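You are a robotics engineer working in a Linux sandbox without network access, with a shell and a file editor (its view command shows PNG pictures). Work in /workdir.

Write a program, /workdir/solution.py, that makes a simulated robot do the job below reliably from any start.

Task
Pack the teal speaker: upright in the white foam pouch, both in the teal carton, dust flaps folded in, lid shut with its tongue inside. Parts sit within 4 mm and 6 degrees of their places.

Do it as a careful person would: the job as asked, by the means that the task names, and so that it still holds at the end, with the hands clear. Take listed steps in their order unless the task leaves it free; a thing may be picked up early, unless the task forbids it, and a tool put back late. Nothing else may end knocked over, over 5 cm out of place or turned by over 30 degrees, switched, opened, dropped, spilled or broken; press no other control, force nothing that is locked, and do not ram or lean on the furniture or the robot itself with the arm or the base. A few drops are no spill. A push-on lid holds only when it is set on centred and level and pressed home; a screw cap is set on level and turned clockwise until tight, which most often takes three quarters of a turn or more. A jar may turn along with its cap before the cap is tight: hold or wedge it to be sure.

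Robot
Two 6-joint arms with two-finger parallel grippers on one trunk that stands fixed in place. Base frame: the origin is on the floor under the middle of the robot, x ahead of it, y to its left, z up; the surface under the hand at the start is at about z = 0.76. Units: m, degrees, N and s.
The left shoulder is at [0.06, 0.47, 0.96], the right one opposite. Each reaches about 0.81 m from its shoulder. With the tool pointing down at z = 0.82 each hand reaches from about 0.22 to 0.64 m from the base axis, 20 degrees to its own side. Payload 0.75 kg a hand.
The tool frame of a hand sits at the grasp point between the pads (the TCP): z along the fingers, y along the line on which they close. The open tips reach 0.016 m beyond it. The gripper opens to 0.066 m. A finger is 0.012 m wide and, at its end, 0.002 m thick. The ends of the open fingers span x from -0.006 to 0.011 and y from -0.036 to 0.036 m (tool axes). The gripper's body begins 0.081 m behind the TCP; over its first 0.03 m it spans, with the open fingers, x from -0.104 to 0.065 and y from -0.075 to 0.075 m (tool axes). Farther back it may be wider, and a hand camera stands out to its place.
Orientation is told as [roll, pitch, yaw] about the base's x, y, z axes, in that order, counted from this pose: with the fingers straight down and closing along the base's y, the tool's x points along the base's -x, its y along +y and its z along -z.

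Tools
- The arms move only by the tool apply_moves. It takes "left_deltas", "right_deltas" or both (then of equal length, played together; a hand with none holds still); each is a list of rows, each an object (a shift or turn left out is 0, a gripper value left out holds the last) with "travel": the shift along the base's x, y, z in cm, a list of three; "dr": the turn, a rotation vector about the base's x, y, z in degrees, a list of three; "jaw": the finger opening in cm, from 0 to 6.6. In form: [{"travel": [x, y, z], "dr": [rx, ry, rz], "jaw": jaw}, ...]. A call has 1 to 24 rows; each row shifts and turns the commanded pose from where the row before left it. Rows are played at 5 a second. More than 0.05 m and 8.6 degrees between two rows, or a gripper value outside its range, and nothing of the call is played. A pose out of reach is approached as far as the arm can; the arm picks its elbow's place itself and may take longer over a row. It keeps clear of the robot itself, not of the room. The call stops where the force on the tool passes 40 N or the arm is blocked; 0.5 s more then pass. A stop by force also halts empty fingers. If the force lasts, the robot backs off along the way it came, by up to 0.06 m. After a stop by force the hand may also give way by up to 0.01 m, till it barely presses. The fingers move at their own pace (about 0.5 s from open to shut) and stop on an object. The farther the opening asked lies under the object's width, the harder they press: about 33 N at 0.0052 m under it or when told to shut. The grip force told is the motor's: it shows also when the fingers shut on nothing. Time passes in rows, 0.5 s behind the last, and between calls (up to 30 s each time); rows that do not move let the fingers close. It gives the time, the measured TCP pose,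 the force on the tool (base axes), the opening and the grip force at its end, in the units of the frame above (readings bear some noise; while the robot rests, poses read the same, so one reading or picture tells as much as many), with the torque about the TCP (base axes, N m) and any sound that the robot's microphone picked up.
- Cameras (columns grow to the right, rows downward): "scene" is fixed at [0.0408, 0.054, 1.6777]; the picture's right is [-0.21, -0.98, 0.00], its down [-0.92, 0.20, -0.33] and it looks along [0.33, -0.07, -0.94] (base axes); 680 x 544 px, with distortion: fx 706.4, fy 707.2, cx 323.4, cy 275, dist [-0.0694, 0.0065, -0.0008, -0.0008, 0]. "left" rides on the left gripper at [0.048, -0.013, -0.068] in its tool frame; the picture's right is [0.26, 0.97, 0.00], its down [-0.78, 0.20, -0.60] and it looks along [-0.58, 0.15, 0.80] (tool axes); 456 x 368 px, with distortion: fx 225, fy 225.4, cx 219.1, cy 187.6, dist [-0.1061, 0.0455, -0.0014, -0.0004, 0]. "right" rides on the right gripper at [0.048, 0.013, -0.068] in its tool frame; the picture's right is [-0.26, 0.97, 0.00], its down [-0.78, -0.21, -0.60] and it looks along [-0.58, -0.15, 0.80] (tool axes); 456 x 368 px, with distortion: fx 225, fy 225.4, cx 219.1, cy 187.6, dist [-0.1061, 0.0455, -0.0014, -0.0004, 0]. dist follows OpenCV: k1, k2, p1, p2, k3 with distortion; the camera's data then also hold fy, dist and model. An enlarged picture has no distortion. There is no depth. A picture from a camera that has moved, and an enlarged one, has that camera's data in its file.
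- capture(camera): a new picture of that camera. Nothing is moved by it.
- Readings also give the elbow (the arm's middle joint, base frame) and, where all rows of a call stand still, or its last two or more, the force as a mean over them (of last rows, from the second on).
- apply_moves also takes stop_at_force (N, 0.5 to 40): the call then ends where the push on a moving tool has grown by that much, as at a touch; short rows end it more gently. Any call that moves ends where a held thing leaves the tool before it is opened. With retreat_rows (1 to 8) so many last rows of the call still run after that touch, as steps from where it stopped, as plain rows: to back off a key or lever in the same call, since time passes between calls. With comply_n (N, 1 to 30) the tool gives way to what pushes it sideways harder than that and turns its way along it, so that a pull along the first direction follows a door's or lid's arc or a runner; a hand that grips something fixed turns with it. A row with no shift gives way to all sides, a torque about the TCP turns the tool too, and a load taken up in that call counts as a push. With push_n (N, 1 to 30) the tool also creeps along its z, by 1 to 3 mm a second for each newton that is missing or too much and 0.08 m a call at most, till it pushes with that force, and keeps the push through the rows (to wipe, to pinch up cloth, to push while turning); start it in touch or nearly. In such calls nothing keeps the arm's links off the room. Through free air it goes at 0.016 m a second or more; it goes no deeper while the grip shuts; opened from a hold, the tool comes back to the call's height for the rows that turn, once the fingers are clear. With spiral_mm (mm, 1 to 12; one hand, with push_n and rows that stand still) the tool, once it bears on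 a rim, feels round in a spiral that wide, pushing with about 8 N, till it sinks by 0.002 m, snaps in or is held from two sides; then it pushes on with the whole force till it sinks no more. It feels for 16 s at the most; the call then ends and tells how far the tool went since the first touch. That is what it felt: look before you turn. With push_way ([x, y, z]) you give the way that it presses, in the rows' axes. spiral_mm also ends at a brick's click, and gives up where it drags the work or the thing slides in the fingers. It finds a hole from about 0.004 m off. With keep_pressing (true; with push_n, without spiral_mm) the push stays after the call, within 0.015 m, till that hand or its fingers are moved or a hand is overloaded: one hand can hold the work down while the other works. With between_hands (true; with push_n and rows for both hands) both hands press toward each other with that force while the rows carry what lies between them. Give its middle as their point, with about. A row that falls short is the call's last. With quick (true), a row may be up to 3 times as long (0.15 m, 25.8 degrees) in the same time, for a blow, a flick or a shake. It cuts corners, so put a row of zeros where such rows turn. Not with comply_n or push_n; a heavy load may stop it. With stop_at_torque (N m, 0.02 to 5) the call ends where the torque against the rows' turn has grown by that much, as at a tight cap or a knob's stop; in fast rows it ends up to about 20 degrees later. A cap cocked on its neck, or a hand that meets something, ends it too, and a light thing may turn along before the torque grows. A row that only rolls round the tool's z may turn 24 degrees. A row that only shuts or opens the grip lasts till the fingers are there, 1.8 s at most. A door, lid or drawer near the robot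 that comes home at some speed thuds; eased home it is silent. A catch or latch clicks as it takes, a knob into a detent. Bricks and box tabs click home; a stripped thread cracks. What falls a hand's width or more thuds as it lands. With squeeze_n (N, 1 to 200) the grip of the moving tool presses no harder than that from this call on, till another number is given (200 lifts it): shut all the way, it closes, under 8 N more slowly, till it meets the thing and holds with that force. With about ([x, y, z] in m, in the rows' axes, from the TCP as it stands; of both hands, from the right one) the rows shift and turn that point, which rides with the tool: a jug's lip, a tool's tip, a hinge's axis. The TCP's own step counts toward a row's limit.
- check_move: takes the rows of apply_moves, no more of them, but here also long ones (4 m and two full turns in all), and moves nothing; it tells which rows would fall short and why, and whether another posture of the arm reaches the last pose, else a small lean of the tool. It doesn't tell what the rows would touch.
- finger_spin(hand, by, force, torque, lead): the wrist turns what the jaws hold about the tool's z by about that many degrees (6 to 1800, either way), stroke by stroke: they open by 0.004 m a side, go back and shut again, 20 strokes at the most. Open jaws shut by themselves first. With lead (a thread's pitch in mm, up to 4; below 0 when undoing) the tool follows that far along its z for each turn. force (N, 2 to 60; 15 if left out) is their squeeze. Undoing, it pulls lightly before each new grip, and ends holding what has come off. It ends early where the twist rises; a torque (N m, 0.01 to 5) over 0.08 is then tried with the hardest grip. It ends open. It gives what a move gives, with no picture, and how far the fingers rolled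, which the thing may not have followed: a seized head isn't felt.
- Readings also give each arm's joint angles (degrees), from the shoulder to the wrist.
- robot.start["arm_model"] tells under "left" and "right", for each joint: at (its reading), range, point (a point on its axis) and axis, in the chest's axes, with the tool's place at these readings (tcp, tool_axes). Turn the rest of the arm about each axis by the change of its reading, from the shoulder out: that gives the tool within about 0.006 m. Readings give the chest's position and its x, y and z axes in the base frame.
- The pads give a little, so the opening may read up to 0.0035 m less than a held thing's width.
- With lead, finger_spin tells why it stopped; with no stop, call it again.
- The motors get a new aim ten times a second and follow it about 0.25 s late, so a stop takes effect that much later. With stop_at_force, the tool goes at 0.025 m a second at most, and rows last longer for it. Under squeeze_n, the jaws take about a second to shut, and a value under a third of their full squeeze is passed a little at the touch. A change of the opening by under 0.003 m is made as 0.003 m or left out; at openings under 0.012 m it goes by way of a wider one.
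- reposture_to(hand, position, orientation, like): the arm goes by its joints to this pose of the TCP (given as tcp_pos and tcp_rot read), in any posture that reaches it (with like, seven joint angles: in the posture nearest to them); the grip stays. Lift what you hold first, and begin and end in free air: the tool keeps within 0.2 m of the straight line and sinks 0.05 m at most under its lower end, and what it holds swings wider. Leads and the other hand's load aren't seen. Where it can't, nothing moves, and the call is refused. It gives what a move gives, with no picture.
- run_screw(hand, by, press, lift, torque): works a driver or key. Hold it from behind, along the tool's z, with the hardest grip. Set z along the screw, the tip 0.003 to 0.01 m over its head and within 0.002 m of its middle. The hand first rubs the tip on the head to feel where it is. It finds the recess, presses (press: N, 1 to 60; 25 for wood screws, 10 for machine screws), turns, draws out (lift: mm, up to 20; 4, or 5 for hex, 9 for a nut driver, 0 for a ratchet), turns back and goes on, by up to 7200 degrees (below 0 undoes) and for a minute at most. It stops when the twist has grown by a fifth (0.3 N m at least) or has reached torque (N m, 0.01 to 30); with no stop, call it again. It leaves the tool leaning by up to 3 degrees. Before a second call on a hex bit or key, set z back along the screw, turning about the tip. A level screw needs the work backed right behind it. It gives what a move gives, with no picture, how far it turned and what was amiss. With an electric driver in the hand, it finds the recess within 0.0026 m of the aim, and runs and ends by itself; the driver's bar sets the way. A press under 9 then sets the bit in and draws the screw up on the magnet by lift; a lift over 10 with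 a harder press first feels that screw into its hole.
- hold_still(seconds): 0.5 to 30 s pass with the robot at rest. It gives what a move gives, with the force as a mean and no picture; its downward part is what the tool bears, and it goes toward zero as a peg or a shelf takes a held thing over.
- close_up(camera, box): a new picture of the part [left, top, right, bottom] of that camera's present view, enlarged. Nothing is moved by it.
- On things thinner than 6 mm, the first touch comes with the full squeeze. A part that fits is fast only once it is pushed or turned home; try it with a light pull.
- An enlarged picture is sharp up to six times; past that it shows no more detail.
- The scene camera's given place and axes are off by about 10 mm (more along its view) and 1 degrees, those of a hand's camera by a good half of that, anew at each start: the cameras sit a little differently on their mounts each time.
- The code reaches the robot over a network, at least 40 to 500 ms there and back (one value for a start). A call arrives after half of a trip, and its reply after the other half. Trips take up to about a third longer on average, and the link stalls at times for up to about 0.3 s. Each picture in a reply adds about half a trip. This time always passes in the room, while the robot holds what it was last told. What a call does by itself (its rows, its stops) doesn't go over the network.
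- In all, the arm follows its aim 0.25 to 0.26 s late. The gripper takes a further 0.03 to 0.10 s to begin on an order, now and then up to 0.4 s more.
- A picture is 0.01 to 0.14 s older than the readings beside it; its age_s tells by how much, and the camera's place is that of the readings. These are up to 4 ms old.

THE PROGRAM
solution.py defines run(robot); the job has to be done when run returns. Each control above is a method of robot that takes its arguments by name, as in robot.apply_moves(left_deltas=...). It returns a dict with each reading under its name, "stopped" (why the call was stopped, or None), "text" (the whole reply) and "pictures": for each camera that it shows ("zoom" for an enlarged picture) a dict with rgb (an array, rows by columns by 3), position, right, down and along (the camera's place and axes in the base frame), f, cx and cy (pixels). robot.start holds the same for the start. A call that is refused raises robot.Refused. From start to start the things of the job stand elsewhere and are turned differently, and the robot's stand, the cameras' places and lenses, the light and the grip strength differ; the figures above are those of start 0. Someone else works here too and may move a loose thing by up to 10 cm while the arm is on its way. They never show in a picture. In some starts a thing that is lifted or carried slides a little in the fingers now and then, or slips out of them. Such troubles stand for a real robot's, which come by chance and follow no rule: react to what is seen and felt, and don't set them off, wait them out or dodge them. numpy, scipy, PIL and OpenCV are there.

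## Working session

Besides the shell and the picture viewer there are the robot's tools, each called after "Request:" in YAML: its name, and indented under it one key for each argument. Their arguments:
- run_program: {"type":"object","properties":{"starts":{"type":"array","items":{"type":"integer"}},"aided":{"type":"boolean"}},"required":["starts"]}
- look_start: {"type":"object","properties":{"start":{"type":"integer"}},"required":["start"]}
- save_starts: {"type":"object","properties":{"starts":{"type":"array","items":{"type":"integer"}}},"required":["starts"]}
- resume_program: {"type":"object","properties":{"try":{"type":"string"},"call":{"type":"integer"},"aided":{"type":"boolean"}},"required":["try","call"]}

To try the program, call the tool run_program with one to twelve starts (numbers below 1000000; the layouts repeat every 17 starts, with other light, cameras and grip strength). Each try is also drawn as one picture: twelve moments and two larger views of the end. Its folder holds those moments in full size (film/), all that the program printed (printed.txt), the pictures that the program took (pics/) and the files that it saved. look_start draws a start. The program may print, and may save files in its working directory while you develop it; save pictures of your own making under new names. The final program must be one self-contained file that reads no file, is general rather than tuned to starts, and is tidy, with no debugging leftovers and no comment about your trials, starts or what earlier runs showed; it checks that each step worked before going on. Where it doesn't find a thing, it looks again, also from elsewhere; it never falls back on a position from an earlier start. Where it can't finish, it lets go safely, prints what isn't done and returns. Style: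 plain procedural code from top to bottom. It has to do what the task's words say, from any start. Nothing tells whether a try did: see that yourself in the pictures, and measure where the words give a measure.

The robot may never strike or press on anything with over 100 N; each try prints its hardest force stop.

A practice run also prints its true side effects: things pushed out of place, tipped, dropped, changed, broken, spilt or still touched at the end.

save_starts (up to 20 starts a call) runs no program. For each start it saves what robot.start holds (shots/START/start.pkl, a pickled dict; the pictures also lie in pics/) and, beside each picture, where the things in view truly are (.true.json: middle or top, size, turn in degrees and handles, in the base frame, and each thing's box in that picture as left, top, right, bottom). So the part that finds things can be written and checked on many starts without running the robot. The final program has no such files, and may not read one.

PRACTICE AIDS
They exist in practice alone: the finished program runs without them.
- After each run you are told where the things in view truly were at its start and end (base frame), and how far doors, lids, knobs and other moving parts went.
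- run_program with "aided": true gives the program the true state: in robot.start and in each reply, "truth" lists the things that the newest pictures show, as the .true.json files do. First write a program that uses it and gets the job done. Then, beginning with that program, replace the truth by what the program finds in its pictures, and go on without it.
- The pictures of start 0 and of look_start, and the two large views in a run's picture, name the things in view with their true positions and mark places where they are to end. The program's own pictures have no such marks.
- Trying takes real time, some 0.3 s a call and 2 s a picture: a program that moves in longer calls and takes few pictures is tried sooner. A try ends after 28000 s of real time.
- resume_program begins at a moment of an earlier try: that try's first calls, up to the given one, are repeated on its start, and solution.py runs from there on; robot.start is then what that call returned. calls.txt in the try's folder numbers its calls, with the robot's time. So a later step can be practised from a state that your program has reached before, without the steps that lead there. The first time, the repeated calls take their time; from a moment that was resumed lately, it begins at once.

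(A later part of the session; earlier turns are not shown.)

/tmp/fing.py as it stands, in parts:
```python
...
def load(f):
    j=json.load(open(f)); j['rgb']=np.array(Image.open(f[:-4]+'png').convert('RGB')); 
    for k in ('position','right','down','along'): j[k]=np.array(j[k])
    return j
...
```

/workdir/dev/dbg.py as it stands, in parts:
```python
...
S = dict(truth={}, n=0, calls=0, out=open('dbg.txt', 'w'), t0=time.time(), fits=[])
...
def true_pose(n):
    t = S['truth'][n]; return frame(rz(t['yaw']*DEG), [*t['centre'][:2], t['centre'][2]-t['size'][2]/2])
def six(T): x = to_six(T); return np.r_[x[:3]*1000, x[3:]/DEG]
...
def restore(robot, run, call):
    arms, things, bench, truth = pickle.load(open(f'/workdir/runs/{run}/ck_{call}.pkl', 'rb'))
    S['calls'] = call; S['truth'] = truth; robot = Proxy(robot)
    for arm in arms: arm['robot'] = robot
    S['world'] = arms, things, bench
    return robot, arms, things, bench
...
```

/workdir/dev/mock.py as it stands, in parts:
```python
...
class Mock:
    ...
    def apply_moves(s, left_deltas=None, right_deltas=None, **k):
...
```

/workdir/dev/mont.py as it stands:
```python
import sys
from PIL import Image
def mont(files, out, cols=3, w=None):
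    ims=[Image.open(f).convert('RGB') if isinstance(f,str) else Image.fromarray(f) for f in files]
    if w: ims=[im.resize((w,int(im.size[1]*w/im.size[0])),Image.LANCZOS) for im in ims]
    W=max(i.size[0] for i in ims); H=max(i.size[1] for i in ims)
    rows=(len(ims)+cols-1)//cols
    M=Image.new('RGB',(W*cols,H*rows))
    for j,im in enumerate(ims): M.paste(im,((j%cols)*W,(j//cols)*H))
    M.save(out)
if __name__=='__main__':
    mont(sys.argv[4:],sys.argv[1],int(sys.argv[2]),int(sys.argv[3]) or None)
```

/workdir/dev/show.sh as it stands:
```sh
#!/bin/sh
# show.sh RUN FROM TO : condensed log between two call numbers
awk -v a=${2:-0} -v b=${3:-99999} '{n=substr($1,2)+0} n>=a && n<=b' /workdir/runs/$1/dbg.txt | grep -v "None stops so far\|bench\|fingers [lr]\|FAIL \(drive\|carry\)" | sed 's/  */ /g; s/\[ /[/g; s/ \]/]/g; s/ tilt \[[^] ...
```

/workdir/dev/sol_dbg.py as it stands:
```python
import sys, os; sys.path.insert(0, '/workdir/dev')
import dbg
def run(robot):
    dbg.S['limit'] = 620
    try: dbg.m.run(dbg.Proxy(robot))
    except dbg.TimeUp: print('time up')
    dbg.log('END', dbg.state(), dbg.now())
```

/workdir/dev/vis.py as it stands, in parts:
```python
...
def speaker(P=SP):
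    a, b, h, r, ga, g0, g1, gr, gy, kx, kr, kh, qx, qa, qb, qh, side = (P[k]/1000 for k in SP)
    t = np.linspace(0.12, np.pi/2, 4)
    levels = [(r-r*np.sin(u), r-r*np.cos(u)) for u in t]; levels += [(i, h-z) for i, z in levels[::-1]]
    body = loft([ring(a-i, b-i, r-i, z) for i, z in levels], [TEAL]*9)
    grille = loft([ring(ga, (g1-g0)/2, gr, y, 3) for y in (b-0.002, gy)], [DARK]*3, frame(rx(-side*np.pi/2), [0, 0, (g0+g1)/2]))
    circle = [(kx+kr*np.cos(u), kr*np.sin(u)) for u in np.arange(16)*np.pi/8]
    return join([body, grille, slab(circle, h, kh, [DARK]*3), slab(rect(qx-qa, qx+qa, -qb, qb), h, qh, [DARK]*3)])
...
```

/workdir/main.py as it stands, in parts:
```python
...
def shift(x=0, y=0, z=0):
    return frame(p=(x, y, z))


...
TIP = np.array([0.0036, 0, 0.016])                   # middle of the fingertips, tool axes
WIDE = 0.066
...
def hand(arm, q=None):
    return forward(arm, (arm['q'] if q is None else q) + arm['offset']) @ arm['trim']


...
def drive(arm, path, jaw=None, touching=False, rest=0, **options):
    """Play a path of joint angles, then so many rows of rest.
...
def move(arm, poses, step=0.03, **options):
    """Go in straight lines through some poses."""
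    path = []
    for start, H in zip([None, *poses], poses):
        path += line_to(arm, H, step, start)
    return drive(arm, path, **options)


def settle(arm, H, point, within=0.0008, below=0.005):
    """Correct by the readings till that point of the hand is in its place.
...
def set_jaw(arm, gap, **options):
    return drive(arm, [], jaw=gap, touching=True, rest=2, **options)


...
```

Request:
resume_program:
  try: "042_start12"
  call: 59
  aided: true

```text
start 12: the program ran to its end; ended at 106 s after 1 calls; force stops 0; side effects: none; picture: runs/044_start12/film.png
truly, at the start (base frame, m): teal carton middle [0.428, 0.175, 0.819], turned 22.0 degrees; white foam pouch middle [0.323, 0.024, 0.805], turned -114.0 degrees; teal speaker middle [0.308, -0.187, 0.808], turned 155.0 degrees; right teal dust flap middle [0.366, 0.149, 0.889], turned to 132.0 degrees (shut 0.0, open 90.0); tongue of the teal carton middle [0.457, 0.101, 0.926], turned to 100.0 degrees (shut 90.0, open 0.0); teal carton lid middle [0.45, 0.12, 0.899], turned to 140.1 degrees (shut 0.0, open 90.0); volume knob middle [0.563, -0.087, 0.85], turned to 60.0 degrees (shut 0.0, open 120.0); power key middle [0.562, -0.114, 0.846], slid to -0.0 (shut 0.0, open 0.002); left teal dust flap middle [0.491, 0.198, 0.889], turned to 132.0 degrees (shut 0.0, open 90.0); power key middle [0.557, 0.006, 0.846], slid to -0.0 (shut 0.0, open 0.002); volume knob middle [0.554, 0.033, 0.85], turned to 60.0 degrees (shut 0.0, open 120.0); volume knob middle [0.565, -0.207, 0.85], turned to 60.0 degrees (shut 0.0, open 120.0); carrying strap middle [0.558, -0.036, 0.809], turned to -0.0 degrees (shut 0.0, open 180.0); carrying strap middle [0.555, -0.156, 0.809], turned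 to -0.0 degrees (shut 0.0, open 180.0); portable speaker middle [0.56, -0.112, 0.802], turned -96.0 degrees; portable speaker middle [0.555, 0.008, 0.802], turned -86.0 degrees
truly, at the end (base frame, m): teal carton middle [0.428, 0.175, 0.819], turned 22.0 degrees; white foam pouch middle [0.32, 0.028, 0.805], turned -113.0 degrees; teal speaker middle [0.32, 0.033, 0.812], turned -113.0 degrees; right teal dust flap middle [0.366, 0.149, 0.889], turned to 132.0 degrees (shut 0.0, open 90.0); teal carton lid middle [0.45, 0.12, 0.899], turned to 140.1 degrees (shut 0.0, open 90.0); tongue of the teal carton middle [0.457, 0.101, 0.926], turned to 100.0 degrees (shut 90.0, open 0.0); volume knob middle [0.554, 0.033, 0.85], turned to 60.0 degrees (shut 0.0, open 120.0); power key middle [0.557, 0.006, 0.846], slid to -0.0 (shut 0.0, open 0.002); left teal dust flap middle [0.491, 0.198, 0.889], turned to 132.0 degrees (shut 0.0, open 90.0); portable speaker middle [0.555, 0.008, 0.802], turned -86.0 degrees; volume knob middle [0.563, -0.087, 0.85], turned to 60.0 degrees (shut 0.0, open 120.0); power key middle [0.562, -0.114, 0.846], slid to -0.0 (shut 0.0, open 0.002); portable speaker middle [0.56, -0.112, 0.802], turned -96.0 degrees; left dust flap middle [0.623, 0.106, 0.894], turned to 90.0 degrees (shut 0.0, open 90.0); speaker carton middle [0.621, 0.162, 0.819], turned 91.0 degrees; volume knob middle [0.565, -0.207, 0.85], turned to 60.0 degrees (shut 0.0, open 120.0)
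truly, parts that move: right teal dust flap turns from 0 (shut) to 90 (open) degrees: 132 at the start, 132 to 132 on the way, 132 at the end; tongue of the teal carton turns from 90 (shut) to 0 (open) degrees: 100 at the start, 100 to 100 on the way, 100 at the end; teal carton lid turns from 0 (shut) to 90 (open) degrees: 140.1 at the start, 140.1 to 140.1 on the way, 140.1 at the end; volume knob turns from 0 (shut) to 120 (open) degrees: 60 at the start, 60 to 60 on the way, 60 at the end; power key slides from 0 (shut) to 2 (open) mm: -0 at the start, -0 to -0 on the way, -0 at the end; left teal dust flap turns from 0 (shut) to 90 (open) degrees: 132 at the start, 132 to 132 on the way, 132 at the end; volume knob turns from 0 (shut) to 120 (open) degrees: 60 at the start, 60 to 60 on the way, 60 at the end; volume knob turns from 0 (shut) to 120 (open) degrees: 60 at the start, 60 to 60 on the way, 60 at the end
[('m pouch', [0.322, 0.024, 0.805], -114.0), ('speaker', [0.322, 0.025, 0.836], -114.0)] 0.0516 23.2
[('m pouch', [0.32, 0.028, 0.805], -113.0), ('speaker', [0.32, 0.033, 0.812], -113.0)] 0.0656 0.1
```

```bash
cd /workdir; cat > solution.py <<'EOF'
def show(r, tag=''):
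    print(tag, [(t['centre'], t['yaw'], t.get('tilt')) for t in r['truth'] if t['name'] in ('teal speaker', 'white foam pouch')], r['right_grip_width'], r['right_finger_force'], r.get('stopped'))
def run(robot):
    show(robot.start)
    for n in (8, 5, 4, 3, 2.5, 2, 1.5, 1):
        r = robot.apply_moves(right_deltas=[{}, {}, {}], squeeze_n=n); show(r, n)
        if r['right_grip_width'] < 0.045: break
EOF
```

```text
(no output)
```

Request:
resume_program:
  try: "042_start12"
  call: 59
  aided: true

```text
start 12: the program ran to its end; ended at 115 s after 8 calls; force stops 0; side effects: teal speaker is still touched; picture: runs/045_start12/film.png
truly, at the start (base frame, m): teal carton middle [0.428, 0.175, 0.819], turned 22.0 degrees; white foam pouch middle [0.323, 0.024, 0.805], turned -114.0 degrees; teal speaker middle [0.308, -0.187, 0.808], turned 155.0 degrees; right teal dust flap middle [0.366, 0.149, 0.889], turned to 132.0 degrees (shut 0.0, open 90.0); tongue of the teal carton middle [0.457, 0.101, 0.926], turned to 100.0 degrees (shut 90.0, open 0.0); teal carton lid middle [0.45, 0.12, 0.899], turned to 140.1 degrees (shut 0.0, open 90.0); volume knob middle [0.563, -0.087, 0.85], turned to 60.0 degrees (shut 0.0, open 120.0); power key middle [0.562, -0.114, 0.846], slid to -0.0 (shut 0.0, open 0.002); left teal dust flap middle [0.491, 0.198, 0.889], turned to 132.0 degrees (shut 0.0, open 90.0); power key middle [0.557, 0.006, 0.846], slid to -0.0 (shut 0.0, open 0.002); volume knob middle [0.554, 0.033, 0.85], turned to 60.0 degrees (shut 0.0, open 120.0); volume knob middle [0.565, -0.207, 0.85], turned to 60.0 degrees (shut 0.0, open 120.0); carrying strap middle [0.558, -0.036, 0.809], turned to -0.0 degrees (shut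 0.0, open 180.0); carrying strap middle [0.555, -0.156, 0.809], turned to -0.0 degrees (shut 0.0, open 180.0); portable speaker middle [0.56, -0.112, 0.802], turned -96.0 degrees; portable speaker middle [0.555, 0.008, 0.802], turned -86.0 degrees
truly, at the end (base frame, m): teal carton middle [0.428, 0.175, 0.819], turned 22.0 degrees; white foam pouch middle [0.322, 0.024, 0.805], turned -114.0 degrees; teal speaker middle [0.321, 0.024, 0.837], turned -114.0 degrees; right teal dust flap middle [0.366, 0.149, 0.889], turned to 132.0 degrees (shut 0.0, open 90.0); teal carton lid middle [0.45, 0.12, 0.899], turned to 140.1 degrees (shut 0.0, open 90.0); tongue of the teal carton middle [0.457, 0.101, 0.926], turned to 100.0 degrees (shut 90.0, open 0.0); volume knob middle [0.554, 0.033, 0.85], turned to 60.0 degrees (shut 0.0, open 120.0); power key middle [0.557, 0.006, 0.846], slid to -0.0 (shut 0.0, open 0.002); left teal dust flap middle [0.491, 0.198, 0.889], turned to 132.0 degrees (shut 0.0, open 90.0); portable speaker middle [0.555, 0.008, 0.802], turned -86.0 degrees; volume knob middle [0.563, -0.087, 0.85], turned to 60.0 degrees (shut 0.0, open 120.0); power key middle [0.562, -0.114, 0.846], slid to -0.0 (shut 0.0, open 0.002); portable speaker middle [0.56, -0.112, 0.802], turned -96.0 degrees; left dust flap middle [0.623, 0.106, 0.894], turned to 90.0 degrees (shut 0.0, open 90.0); speaker carton middle [0.621, 0.162, 0.819], turned 91.0 degrees; volume knob middle [0.565, -0.207, 0.85], turned to 60.0 degrees (shut 0.0, open 120.0)
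truly, parts that move: right teal dust flap turns from 0 (shut) to 90 (open) degrees: 132 at the start, 132 to 132 on the way, 132 at the end; tongue of the teal carton turns from 90 (shut) to 0 (open) degrees: 100 at the start, 100 to 100 on the way, 100 at the end; teal carton lid turns from 0 (shut) to 90 (open) degrees: 140.1 at the start, 140.1 to 140.1 on the way, 140.1 at the end; volume knob turns from 0 (shut) to 120 (open) degrees: 60 at the start, 60 to 60 on the way, 60 at the end; power key slides from 0 (shut) to 2 (open) mm: -0 at the start, -0 to -0 on the way, -0 at the end; left teal dust flap turns from 0 (shut) to 90 (open) degrees: 132 at the start, 132 to 132 on the way, 132 at the end; volume knob turns from 0 (shut) to 120 (open) degrees: 60 at the start, 60 to 60 on the way, 60 at the end; volume knob turns from 0 (shut) to 120 (open) degrees: 60 at the start, 60 to 60 on the way, 60 at the end
 [([0.322, 0.024, 0.805], -114.0, 0), ([0.322, 0.025, 0.836], -114.0, 1)] 0.0516 23.2 None
8 [([0.322, 0.024, 0.805], -114.0, 0), ([0.321, 0.024, 0.836], -114.0, 1)] 0.052 7.6 None
5 [([0.322, 0.024, 0.805], -114.0, 0), ([0.321, 0.024, 0.836], -114.0, 1)] 0.052 7.4 None
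4 [([0.322, 0.024, 0.805], -114.0, 0), ([0.321, 0.023, 0.836], -114.0, 1)] 0.052 3.6 None
3 [([0.322, 0.024, 0.805], -114.0, 0), ([0.321, 0.024, 0.837], -114.0, 1)] 0.052 3.4 None
2.5 [([0.322, 0.024, 0.805], -114.0, 0), ([0.321, 0.024, 0.837], -114.0, 1)] 0.052 3.9 None
2 [([0.322, 0.024, 0.805], -114.0, 0), ([0.321, 0.024, 0.837], -114.0, 1)] 0.052 3.9 None
1.5 [([0.322, 0.024, 0.805], -114.0, 0), ([0.321, 0.024, 0.837], -114.0, 1)] 0.052 3.1 None
1 [([0.322, 0.024, 0.805], -114.0, 0), ([0.321, 0.024, 0.837], -114.0, 1)] 0.052 3.7 None
```

```bash
cd /workdir; cat > solution.py <<'EOF'
import sys; sys.path.insert(0, '/workdir/dev')
import dbg
from dbg import *
def run(robot):
    robot, arms, things, bench = restore(robot, '042_start12', 47)
    arm = arms[1]; hold = arm['hold']; home = arm['origin']
    for height, soft in [(24, 0), (24, 1), (24, 0), (24, 1), (12, 0), (12, 1), (18, 0), (18, 1), (24, 0), (24, 1)]:
        H = shift(z=height / 1000) @ home @ inv(hold)
        m.move(arm, [H], step=0.012); m.settle(arm, H, TIP, within=0.003, below=0.002)
        if soft: m.drive(arm, [], touching=True, rest=3, squeeze_n=4)
        a = true_pose('speaker'); tilt = S['truth']['speaker']['tilt']; Hn = hand(arm)
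        m.set_jaw(arm, WIDE)
        b = true_pose('speaker')
        print(height, soft, 'tilt', tilt, six(inv(a) @ b)[[0, 1, 2, 5]].round(1))
        G = b @ inv(a) @ Hn
        m.move(arm, [shift(z=0.03) @ G, G], step=0.012); m.settle(arm, G, TIP, within=0.001, below=0.001)
        m.set_jaw(arm, 0, squeeze_n=25)
EOF
```

```text
(no output)
```

Request:
resume_program:
  try: "042_start12"
  call: 47
  aided: true

```text
start 12: the program ran to its end; ended at 174 s after 59 calls; force stops 0; side effects: teal speaker is still touched; picture: runs/046_start12/film.png
truly, at the start (base frame, m): teal carton middle [0.428, 0.175, 0.819], turned 22.0 degrees; white foam pouch middle [0.323, 0.024, 0.805], turned -114.0 degrees; teal speaker middle [0.308, -0.187, 0.808], turned 155.0 degrees; right teal dust flap middle [0.366, 0.149, 0.889], turned to 132.0 degrees (shut 0.0, open 90.0); tongue of the teal carton middle [0.457, 0.101, 0.926], turned to 100.0 degrees (shut 90.0, open 0.0); teal carton lid middle [0.45, 0.12, 0.899], turned to 140.1 degrees (shut 0.0, open 90.0); volume knob middle [0.563, -0.087, 0.85], turned to 60.0 degrees (shut 0.0, open 120.0); power key middle [0.562, -0.114, 0.846], slid to -0.0 (shut 0.0, open 0.002); left teal dust flap middle [0.491, 0.198, 0.889], turned to 132.0 degrees (shut 0.0, open 90.0); power key middle [0.557, 0.006, 0.846], slid to -0.0 (shut 0.0, open 0.002); volume knob middle [0.554, 0.033, 0.85], turned to 60.0 degrees (shut 0.0, open 120.0); volume knob middle [0.565, -0.207, 0.85], turned to 60.0 degrees (shut 0.0, open 120.0); carrying strap middle [0.558, -0.036, 0.809], turned to -0.0 degrees (shut 0.0, open 180.0); carrying strap middle [0.555, -0.156, 0.809], turned to -0.0 degrees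 (shut 0.0, open 180.0); portable speaker middle [0.56, -0.112, 0.802], turned -96.0 degrees; portable speaker middle [0.555, 0.008, 0.802], turned -86.0 degrees
truly, at the end (base frame, m): teal carton middle [0.428, 0.175, 0.819], turned 22.0 degrees; white foam pouch middle [0.323, 0.024, 0.805], turned -114.0 degrees; teal speaker middle [0.309, -0.183, 0.808], turned 151.0 degrees; volume knob middle [0.565, -0.207, 0.85], turned to 60.0 degrees (shut 0.0, open 120.0); power key middle [0.562, -0.114, 0.846], slid to -0.0 (shut 0.0, open 0.002); power key middle [0.567, -0.234, 0.846], slid to -0.0 (shut 0.0, open 0.002); portable speaker middle [0.565, -0.232, 0.802], turned -87.0 degrees; check scale middle [0.36, -0.43, 0.769], turned -90.0 degrees; portable speaker middle [0.56, -0.112, 0.802], turned -96.0 degrees; volume knob middle [0.563, -0.087, 0.85], turned to 60.0 degrees (shut 0.0, open 120.0); check scale tare button middle [0.274, -0.485, 0.779], slid to -0.0 (shut 0.0, open 0.002); power key middle [0.557, 0.006, 0.846], slid to -0.0 (shut 0.0, open 0.002); portable speaker middle [0.555, 0.008, 0.802], turned -86.0 degrees; volume knob middle [0.554, 0.033, 0.85], turned to 60.0 degrees (shut 0.0, open 120.0); tongue of the teal carton middle [0.457, 0.101, 0.926], turned to 100.0 degrees (shut 90.0, open 0.0); teal carton lid middle [0.45, 0.12, 0.899], turned to 140.1 degrees (shut 0.0, open 90.0)
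truly, parts that move: right teal dust flap turns from 0 (shut) to 90 (open) degrees: 132 at the start, 132 to 132 on the way, 132 at the end; tongue of the teal carton turns from 90 (shut) to 0 (open) degrees: 100 at the start, 100 to 100 on the way, 100 at the end; teal carton lid turns from 0 (shut) to 90 (open) degrees: 140.1 at the start, 140.1 to 140.1 on the way, 140.1 at the end; volume knob turns from 0 (shut) to 120 (open) degrees: 60 at the start, 60 to 60 on the way, 60 at the end; power key slides from 0 (shut) to 2 (open) mm: -0 at the start, -0 to -0 on the way, -0 at the end; left teal dust flap turns from 0 (shut) to 90 (open) degrees: 132 at the start, 132 to 132 on the way, 132 at the end; volume knob turns from 0 (shut) to 120 (open) degrees: 60 at the start, 60 to 60 on the way, 60 at the end; volume knob turns from 0 (shut) to 120 (open) degrees: 60 at the start, 60 to 60 on the way, 60 at the end
24 0 tilt 0 [  2.7   1.3 -24.   -1. ]
24 1 tilt 0 [ -0.4   3.1 -25.   -1. ]
24 0 tilt 0 [ -0.  -0. -22.   0.]
24 1 tilt 0 [ -0.  -0. -23.  -1.]
12 0 tilt 1 [ 0.4 -3.1 -9.   0. ]
12 1 tilt 0 [-1.3  0.5 -9.   0. ]
18 0 tilt 0 [ -2.6   3.2 -15.    1. ]
18 1 tilt 0 [  0.1   2.2 -16.    1. ]
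24 0 tilt 0 [ -0.9  -0.4 -20.    1. ]
24 1 tilt 1 [  0.8  -4.  -21.   -4. ]
```

```bash
cd /workdir; ls runs/042_start12/film runs/042_start12/*.png; python3 - <<'EOF'
import json
d = json.load(open('shots/0/pics/000_scene.true.json'))
for t in d if isinstance(d, list) else d.get('things', d):
    if any(k in t['name'] for k in ('teal', 'pouch')): print(t)
EOF
```

```text
runs/042_start12/film.png

runs/042_start12/film:
00_0s.png
01_21s.png
02_47s.png
03_71s.png
04_93s.png
05_110s.png
06_140s.png
07_166s.png
08_201s.png
09_243s.png
10_292s.png
11_337s.png
{'name': 'teal carton', 'centre': [0.386, 0.155, 0.819], 'size': [0.113, 0.07, 0.118], 'yaw': -56.0, 'tilt': 0, 'foot_top_z': [0.76, 0.877], 'box': [110, 199, 228, 325]}
{'name': 'white foam pouch', 'centre': [0.435, -0.034, 0.805], 'size': [0.101, 0.062, 0.09], 'yaw': 177.0, 'tilt': 0, 'foot_top_z': [0.76, 0.85], 'box': [279, 156, 337, 256]}
{'name': 'teal speaker', 'centre': [0.297, -0.122, 0.808], 'size': [0.087, 0.052, 0.096], 'yaw': 43.0, 'tilt': 0, 'foot_top_z': [0.76, 0.856], 'box': [357, 249, 436, 329]}
{'name': 'right teal dust flap', 'centre': [0.347, 0.21, 0.889], 'handles': [[0.343, 0.219, 0.899]], 'moves': 'turns', 'axis': [-0.83, -0.56, 0.0], 'pivot': [0.355, 0.202, 0.876], 'now': 132.0, 'shut_open': [0.0, 90.0], 'box': [96, 262, 148, 304]}
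{'name': 'teal carton lid', 'centre': [0.337, 0.122, 0.899], 'handles': [[0.321, 0.111, 0.916]], 'moves': 'turns', 'axis': [0.56, -0.83, 0.0], 'pivot': [0.358, 0.136, 0.878], 'now': 140.1, 'shut_open': [0.0, 90.0], 'box': [147, 235, 243, 318]}
{'name': 'tongue of the teal carton', 'centre': [0.32, 0.111, 0.926], 'moves': 'turns', 'axis': [-0.56, 0.83, 0.0], 'pivot': [0.315, 0.108, 0.921], 'now': 100.0, 'shut_open': [90.0, 0.0], 'box': [166, 245, 241, 317]}
{'name': 'left teal dust flap', 'centre': [0.422, 0.098, 0.889], 'handles': [[0.429, 0.092, 0.899]], 'moves': 'turns', 'axis': [0.83, 0.56, 0.0], 'pivot': [0.417, 0.109, 0.876], 'now': 132.0, 'shut_open': [0.0, 90.0], 'box': [179, 185, 225, 235]}
```

View /workdir/runs/042_start12/film.png

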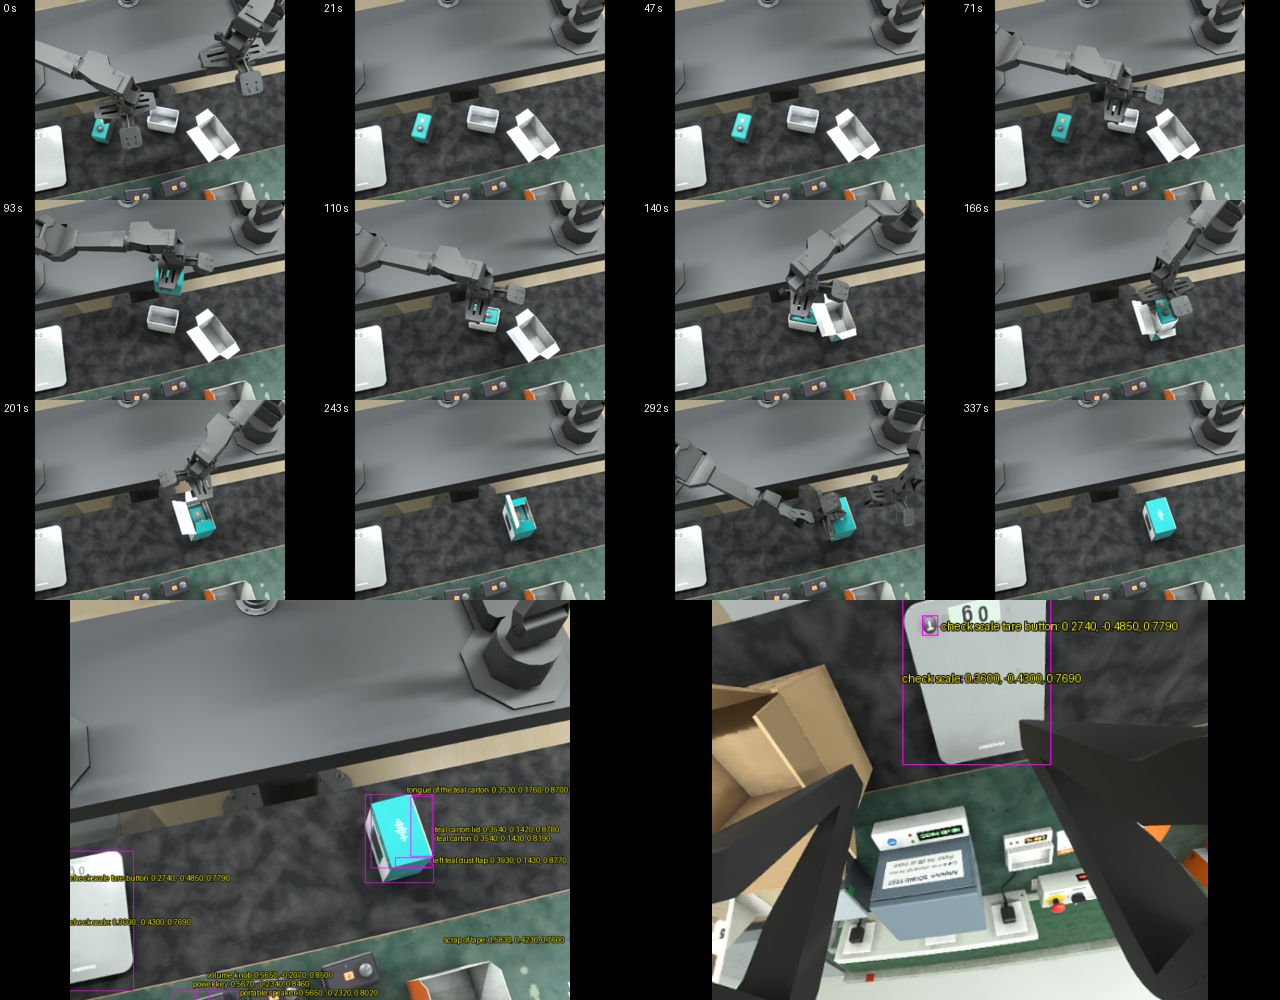

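```bash
cd /workdir; python3 - <<'EOF'
s = open('solution.py').read()
s = s.replace("[(24, 0), (24, 1), (24, 0), (24, 1), (12, 0), (12, 1), (18, 0), (18, 1), (24, 0), (24, 1)]", "[(26, 0), (26, 1), (18, 1)] * 12")
s = s.replace("        print(height, soft, 'tilt', tilt, six(inv(a) @ b)[[0, 1, 2, 5]].round(1))", "        out.setdefault((height, soft), []).append(six(inv(a) @ b)[:2].round(1))")
s = s.replace("    for height, soft", "    out = {}\n    for height, soft")
s = s.replace("        m.set_jaw(arm, 0, squeeze_n=25)", "        m.set_jaw(arm, 0, squeeze_n=25); hold = inv(hand(arm)) @ shift(-0.0025, -0.0065) @ true_pose('speaker')")
s = s.replace("G = b @ inv(a) @ Hn", "G = shift(-0.0025, -0.0065) @ b @ inv(hold0)").replace("hold = arm['hold'];", "hold = hold0 = arm['hold'];")
s += "    for k, v in out.items(): print(k, np.array(v).T.tolist(), np.array(v).std(0).round(1))\n"
open('solution.py', 'w').write(s)
EOF
cat solution.py
```

```text
import sys; sys.path.insert(0, '/workdir/dev')
import dbg
from dbg import *
def run(robot):
    robot, arms, things, bench = restore(robot, '042_start12', 47)
    arm = arms[1]; hold = hold0 = arm['hold']; home = arm['origin']
    out = {}
    for height, soft in [(26, 0), (26, 1), (18, 1)] * 12:
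        H = shift(z=height / 1000) @ home @ inv(hold)
        m.move(arm, [H], step=0.012); m.settle(arm, H, TIP, within=0.003, below=0.002)
        if soft: m.drive(arm, [], touching=True, rest=3, squeeze_n=4)
        a = true_pose('speaker'); tilt = S['truth']['speaker']['tilt']; Hn = hand(arm)
        m.set_jaw(arm, WIDE)
        b = true_pose('speaker')
        out.setdefault((height, soft), []).append(six(inv(a) @ b)[:2].round(1))
        G = shift(-0.0025, -0.0065) @ b @ inv(hold0)
        m.move(arm, [shift(z=0.03) @ G, G], step=0.012); m.settle(arm, G, TIP, within=0.001, below=0.001)
        m.set_jaw(arm, 0, squeeze_n=25); hold = inv(hand(arm)) @ shift(-0.0025, -0.0065) @ true_pose('speaker')
    for k, v in out.items(): print(k, np.array(v).T.tolist(), np.array(v).std(0).round(1))
```

Request:
resume_program:
  try: "042_start12"
  call: 47
  aided: true

```text
start 12: the program ran to its end; ended at 385 s after 197 calls; force stops 0; side effects: teal speaker is still touched; picture: runs/047_start12/film.png
truly, at the start (base frame, m): teal carton middle [0.428, 0.175, 0.819], turned 22.0 degrees; white foam pouch middle [0.323, 0.024, 0.805], turned -114.0 degrees; teal speaker middle [0.308, -0.187, 0.808], turned 155.0 degrees; right teal dust flap middle [0.366, 0.149, 0.889], turned to 132.0 degrees (shut 0.0, open 90.0); tongue of the teal carton middle [0.457, 0.101, 0.926], turned to 100.0 degrees (shut 90.0, open 0.0); teal carton lid middle [0.45, 0.12, 0.899], turned to 140.1 degrees (shut 0.0, open 90.0); volume knob middle [0.563, -0.087, 0.85], turned to 60.0 degrees (shut 0.0, open 120.0); power key middle [0.562, -0.114, 0.846], slid to -0.0 (shut 0.0, open 0.002); left teal dust flap middle [0.491, 0.198, 0.889], turned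 to 132.0 degrees (shut 0.0, open 90.0); power key middle [0.557, 0.006, 0.846], slid to -0.0 (shut 0.0, open 0.002); volume knob middle [0.554, 0.033, 0.85], turned to 60.0 degrees (shut 0.0, open 120.0); volume knob middle [0.565, -0.207, 0.85], turned to 60.0 degrees (shut 0.0, open 120.0); carrying strap middle [0.558, -0.036, 0.809], turned to -0.0 degrees (shut 0.0, open 180.0); carrying strap middle [0.555, -0.156, 0.809], turned to -0.0 degrees (shut 0.0, open 180.0); portable speaker middle [0.56, -0.112, 0.802], turned -96.0 degrees; portable speaker middle [0.555, 0.008, 0.802], turned -86.0 degrees
truly, at the end (base frame, m): teal carton middle [0.428, 0.175, 0.819], turned 22.0 degrees; white foam pouch middle [0.323, 0.024, 0.805], turned -114.0 degrees; teal speaker middle [0.303, -0.189, 0.808], turned 153.0 degrees; check scale middle [0.36, -0.43, 0.769], turned -90.0 degrees; volume knob middle [0.565, -0.207, 0.85], turned to 60.0 degrees (shut 0.0, open 120.0); power key middle [0.567, -0.234, 0.846], slid to -0.0 (shut 0.0, open 0.002); portable speaker middle [0.565, -0.232, 0.802], turned -87.0 degrees; power key middle [0.562, -0.114, 0.846], slid to -0.0 (shut 0.0, open 0.002); portable speaker middle [0.56, -0.112, 0.802], turned -96.0 degrees; volume knob middle [0.563, -0.087, 0.85], turned to 60.0 degrees (shut 0.0, open 120.0); check scale tare button middle [0.274, -0.485, 0.779], slid to -0.0 (shut 0.0, open 0.002); power key middle [0.557, 0.006, 0.846], slid to -0.0 (shut 0.0, open 0.002); portable speaker middle [0.555, 0.008, 0.802], turned -86.0 degrees; volume knob middle [0.554, 0.033, 0.85], turned to 60.0 degrees (shut 0.0, open 120.0); tongue of the teal carton middle [0.457, 0.101, 0.926], turned to 100.0 degrees (shut 90.0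, open 0.0); teal carton lid middle [0.45, 0.12, 0.899], turned to 140.1 degrees (shut 0.0, open 90.0)
truly, parts that move: right teal dust flap turns from 0 (shut) to 90 (open) degrees: 132 at the start, 132 to 132 on the way, 132 at the end; tongue of the teal carton turns from 90 (shut) to 0 (open) degrees: 100 at the start, 100 to 100 on the way, 100 at the end; teal carton lid turns from 0 (shut) to 90 (open) degrees: 140.1 at the start, 140.1 to 140.1 on the way, 140.1 at the end; volume knob turns from 0 (shut) to 120 (open) degrees: 60 at the start, 60 to 60 on the way, 60 at the end; power key slides from 0 (shut) to 2 (open) mm: -0 at the start, -0 to -0 on the way, -0 at the end; left teal dust flap turns from 0 (shut) to 90 (open) degrees: 132 at the start, 132 to 132 on the way, 132 at the end; volume knob turns from 0 (shut) to 120 (open) degrees: 60 at the start, 60 to 60 on the way, 60 at the end; volume knob turns from 0 (shut) to 120 (open) degrees: 60 at the start, 60 to 60 on the way, 60 at the end
(26, 0) [[0.9, -1.3, -0.9, -0.4, -0.0, -9.8, 2.7, -13.9, 4.5, 3.1, 0.0, 0.0], [0.4, 2.7, -0.4, 0.9, -0.0, -0.4, 3.6, -1.0, -0.0, -1.9, 4.5, 0.0]] [5.1 1.8]
(26, 1) [[-0.0, -3.9, -0.0, -0.4, -9.4, -0.4, 0.9, 0.4, -0.4, 0.4, -0.4, -0.9], [-2.2, 3.7, -0.0, 0.9, 3.2, 0.9, 0.4, -0.9, 0.9, -0.9, 0.9, -0.4]] [2.7 1.6]
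(18, 1) [[0.5, 0.0, -5.9, 0.4, 1.4, -2.7, 0.0, 0.4, -0.4, 0.4, -0.9, 3.2], [3.6, -0.0, -4.0, -0.9, 1.8, -3.6, 0.0, -0.9, 0.9, -0.9, -0.4, 2.7]] [2.1 2.2]
```

```bash
cd /workdir; cp dev/sol_dbg.py solution.py
W=210 sh dev/show.sh 042_start13 173 218 | grep "look\|FAIL\|follow"
```

```text
[173] look l carton fit 109 q0.88 change [-0.8 1.7 -1.4 -0.9] vs truth [3.5 -3.5 -1.4] folds [132.2 131.5 129.5 42.3] f+ 132.2 f- 132.2 lid 141.6 tongue 100.1
[176] look l carton fit 110 q0.90 change [-0.4 -0.2 -0. -0.1] vs truth [3.2 -3.8 -1.5] folds [132.1 131.4 128.4 43.] f+ 132.2 f- 132.2 lid 141.6 tongue 100.1
[180] follow miss [1.3 -1.6 2.7] elbow 81 car [382, 142, 819] 5.0 t0 lid 141.7 tongue 100.1
[184] follow miss [0.4 0.1 2.4] elbow 86 car [382, 142, 819] 5.0 t0 lid 141.8 tongue 100.1
[188] look l carton fit 111 q0.76 change [0.4 0.6 0.3 -0.3] vs truth [3.6 -3.1 -1.2] folds [41.7 144. 141.7 48.8] f+ 39.3 f- 39.6 lid 141.8 tongue 100.1
[193] follow miss [-0.2 1.3 2.2] elbow 86 car [388, 142, 819] 4.0 t0 lid 141.9 tongue 100.1
[197] look l carton fit 112 q0.75 change [7.1 -0.4 0.3 -0.7] vs truth [4.7 -3. -0.9] folds [41.5 144. 141.6 48.9] f+ 39.8 f- 36.3 lid 141.9 tongue 100.1
[202] follow miss [-1.6 1.1 1.7] elbow 85 car [394, 142, 819] 4.0 t0 lid 142.0 tongue 100.1
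[206] look l carton fit 113 q0.92 change [4.8 -0.3 0.2 0.3] vs truth [3.5 -3.1 -0.7] folds [43.5 38.6 141.6 50.3] f+ 40.3 f- 35.1 lid 142.0 tongue 100.1
[212] look l carton fit 122 q0.93 change [-0.2 2.9 0.2 -0.1] vs truth [4.1 -3.4 0.2] folds [42.1 41.2 141.8 52.5] f+ 40.3 f- 35.1 lid 142.0 tongue 100.1
[216] follow miss [-0.7 -0.7 1.6] elbow 86 car [394, 144, 819] 4.0 t1 lid 88.1 tongue 17.2
```

```bash
cd /workdir; python3 dev/mont.py /tmp/m.png 2 650 runs/042_start13/fit_110.jpg runs/042_start13/fit_111.jpg runs/042_start13/fit_112.jpg runs/042_start13/fit_113.jpg
```

```text
(no output)
```

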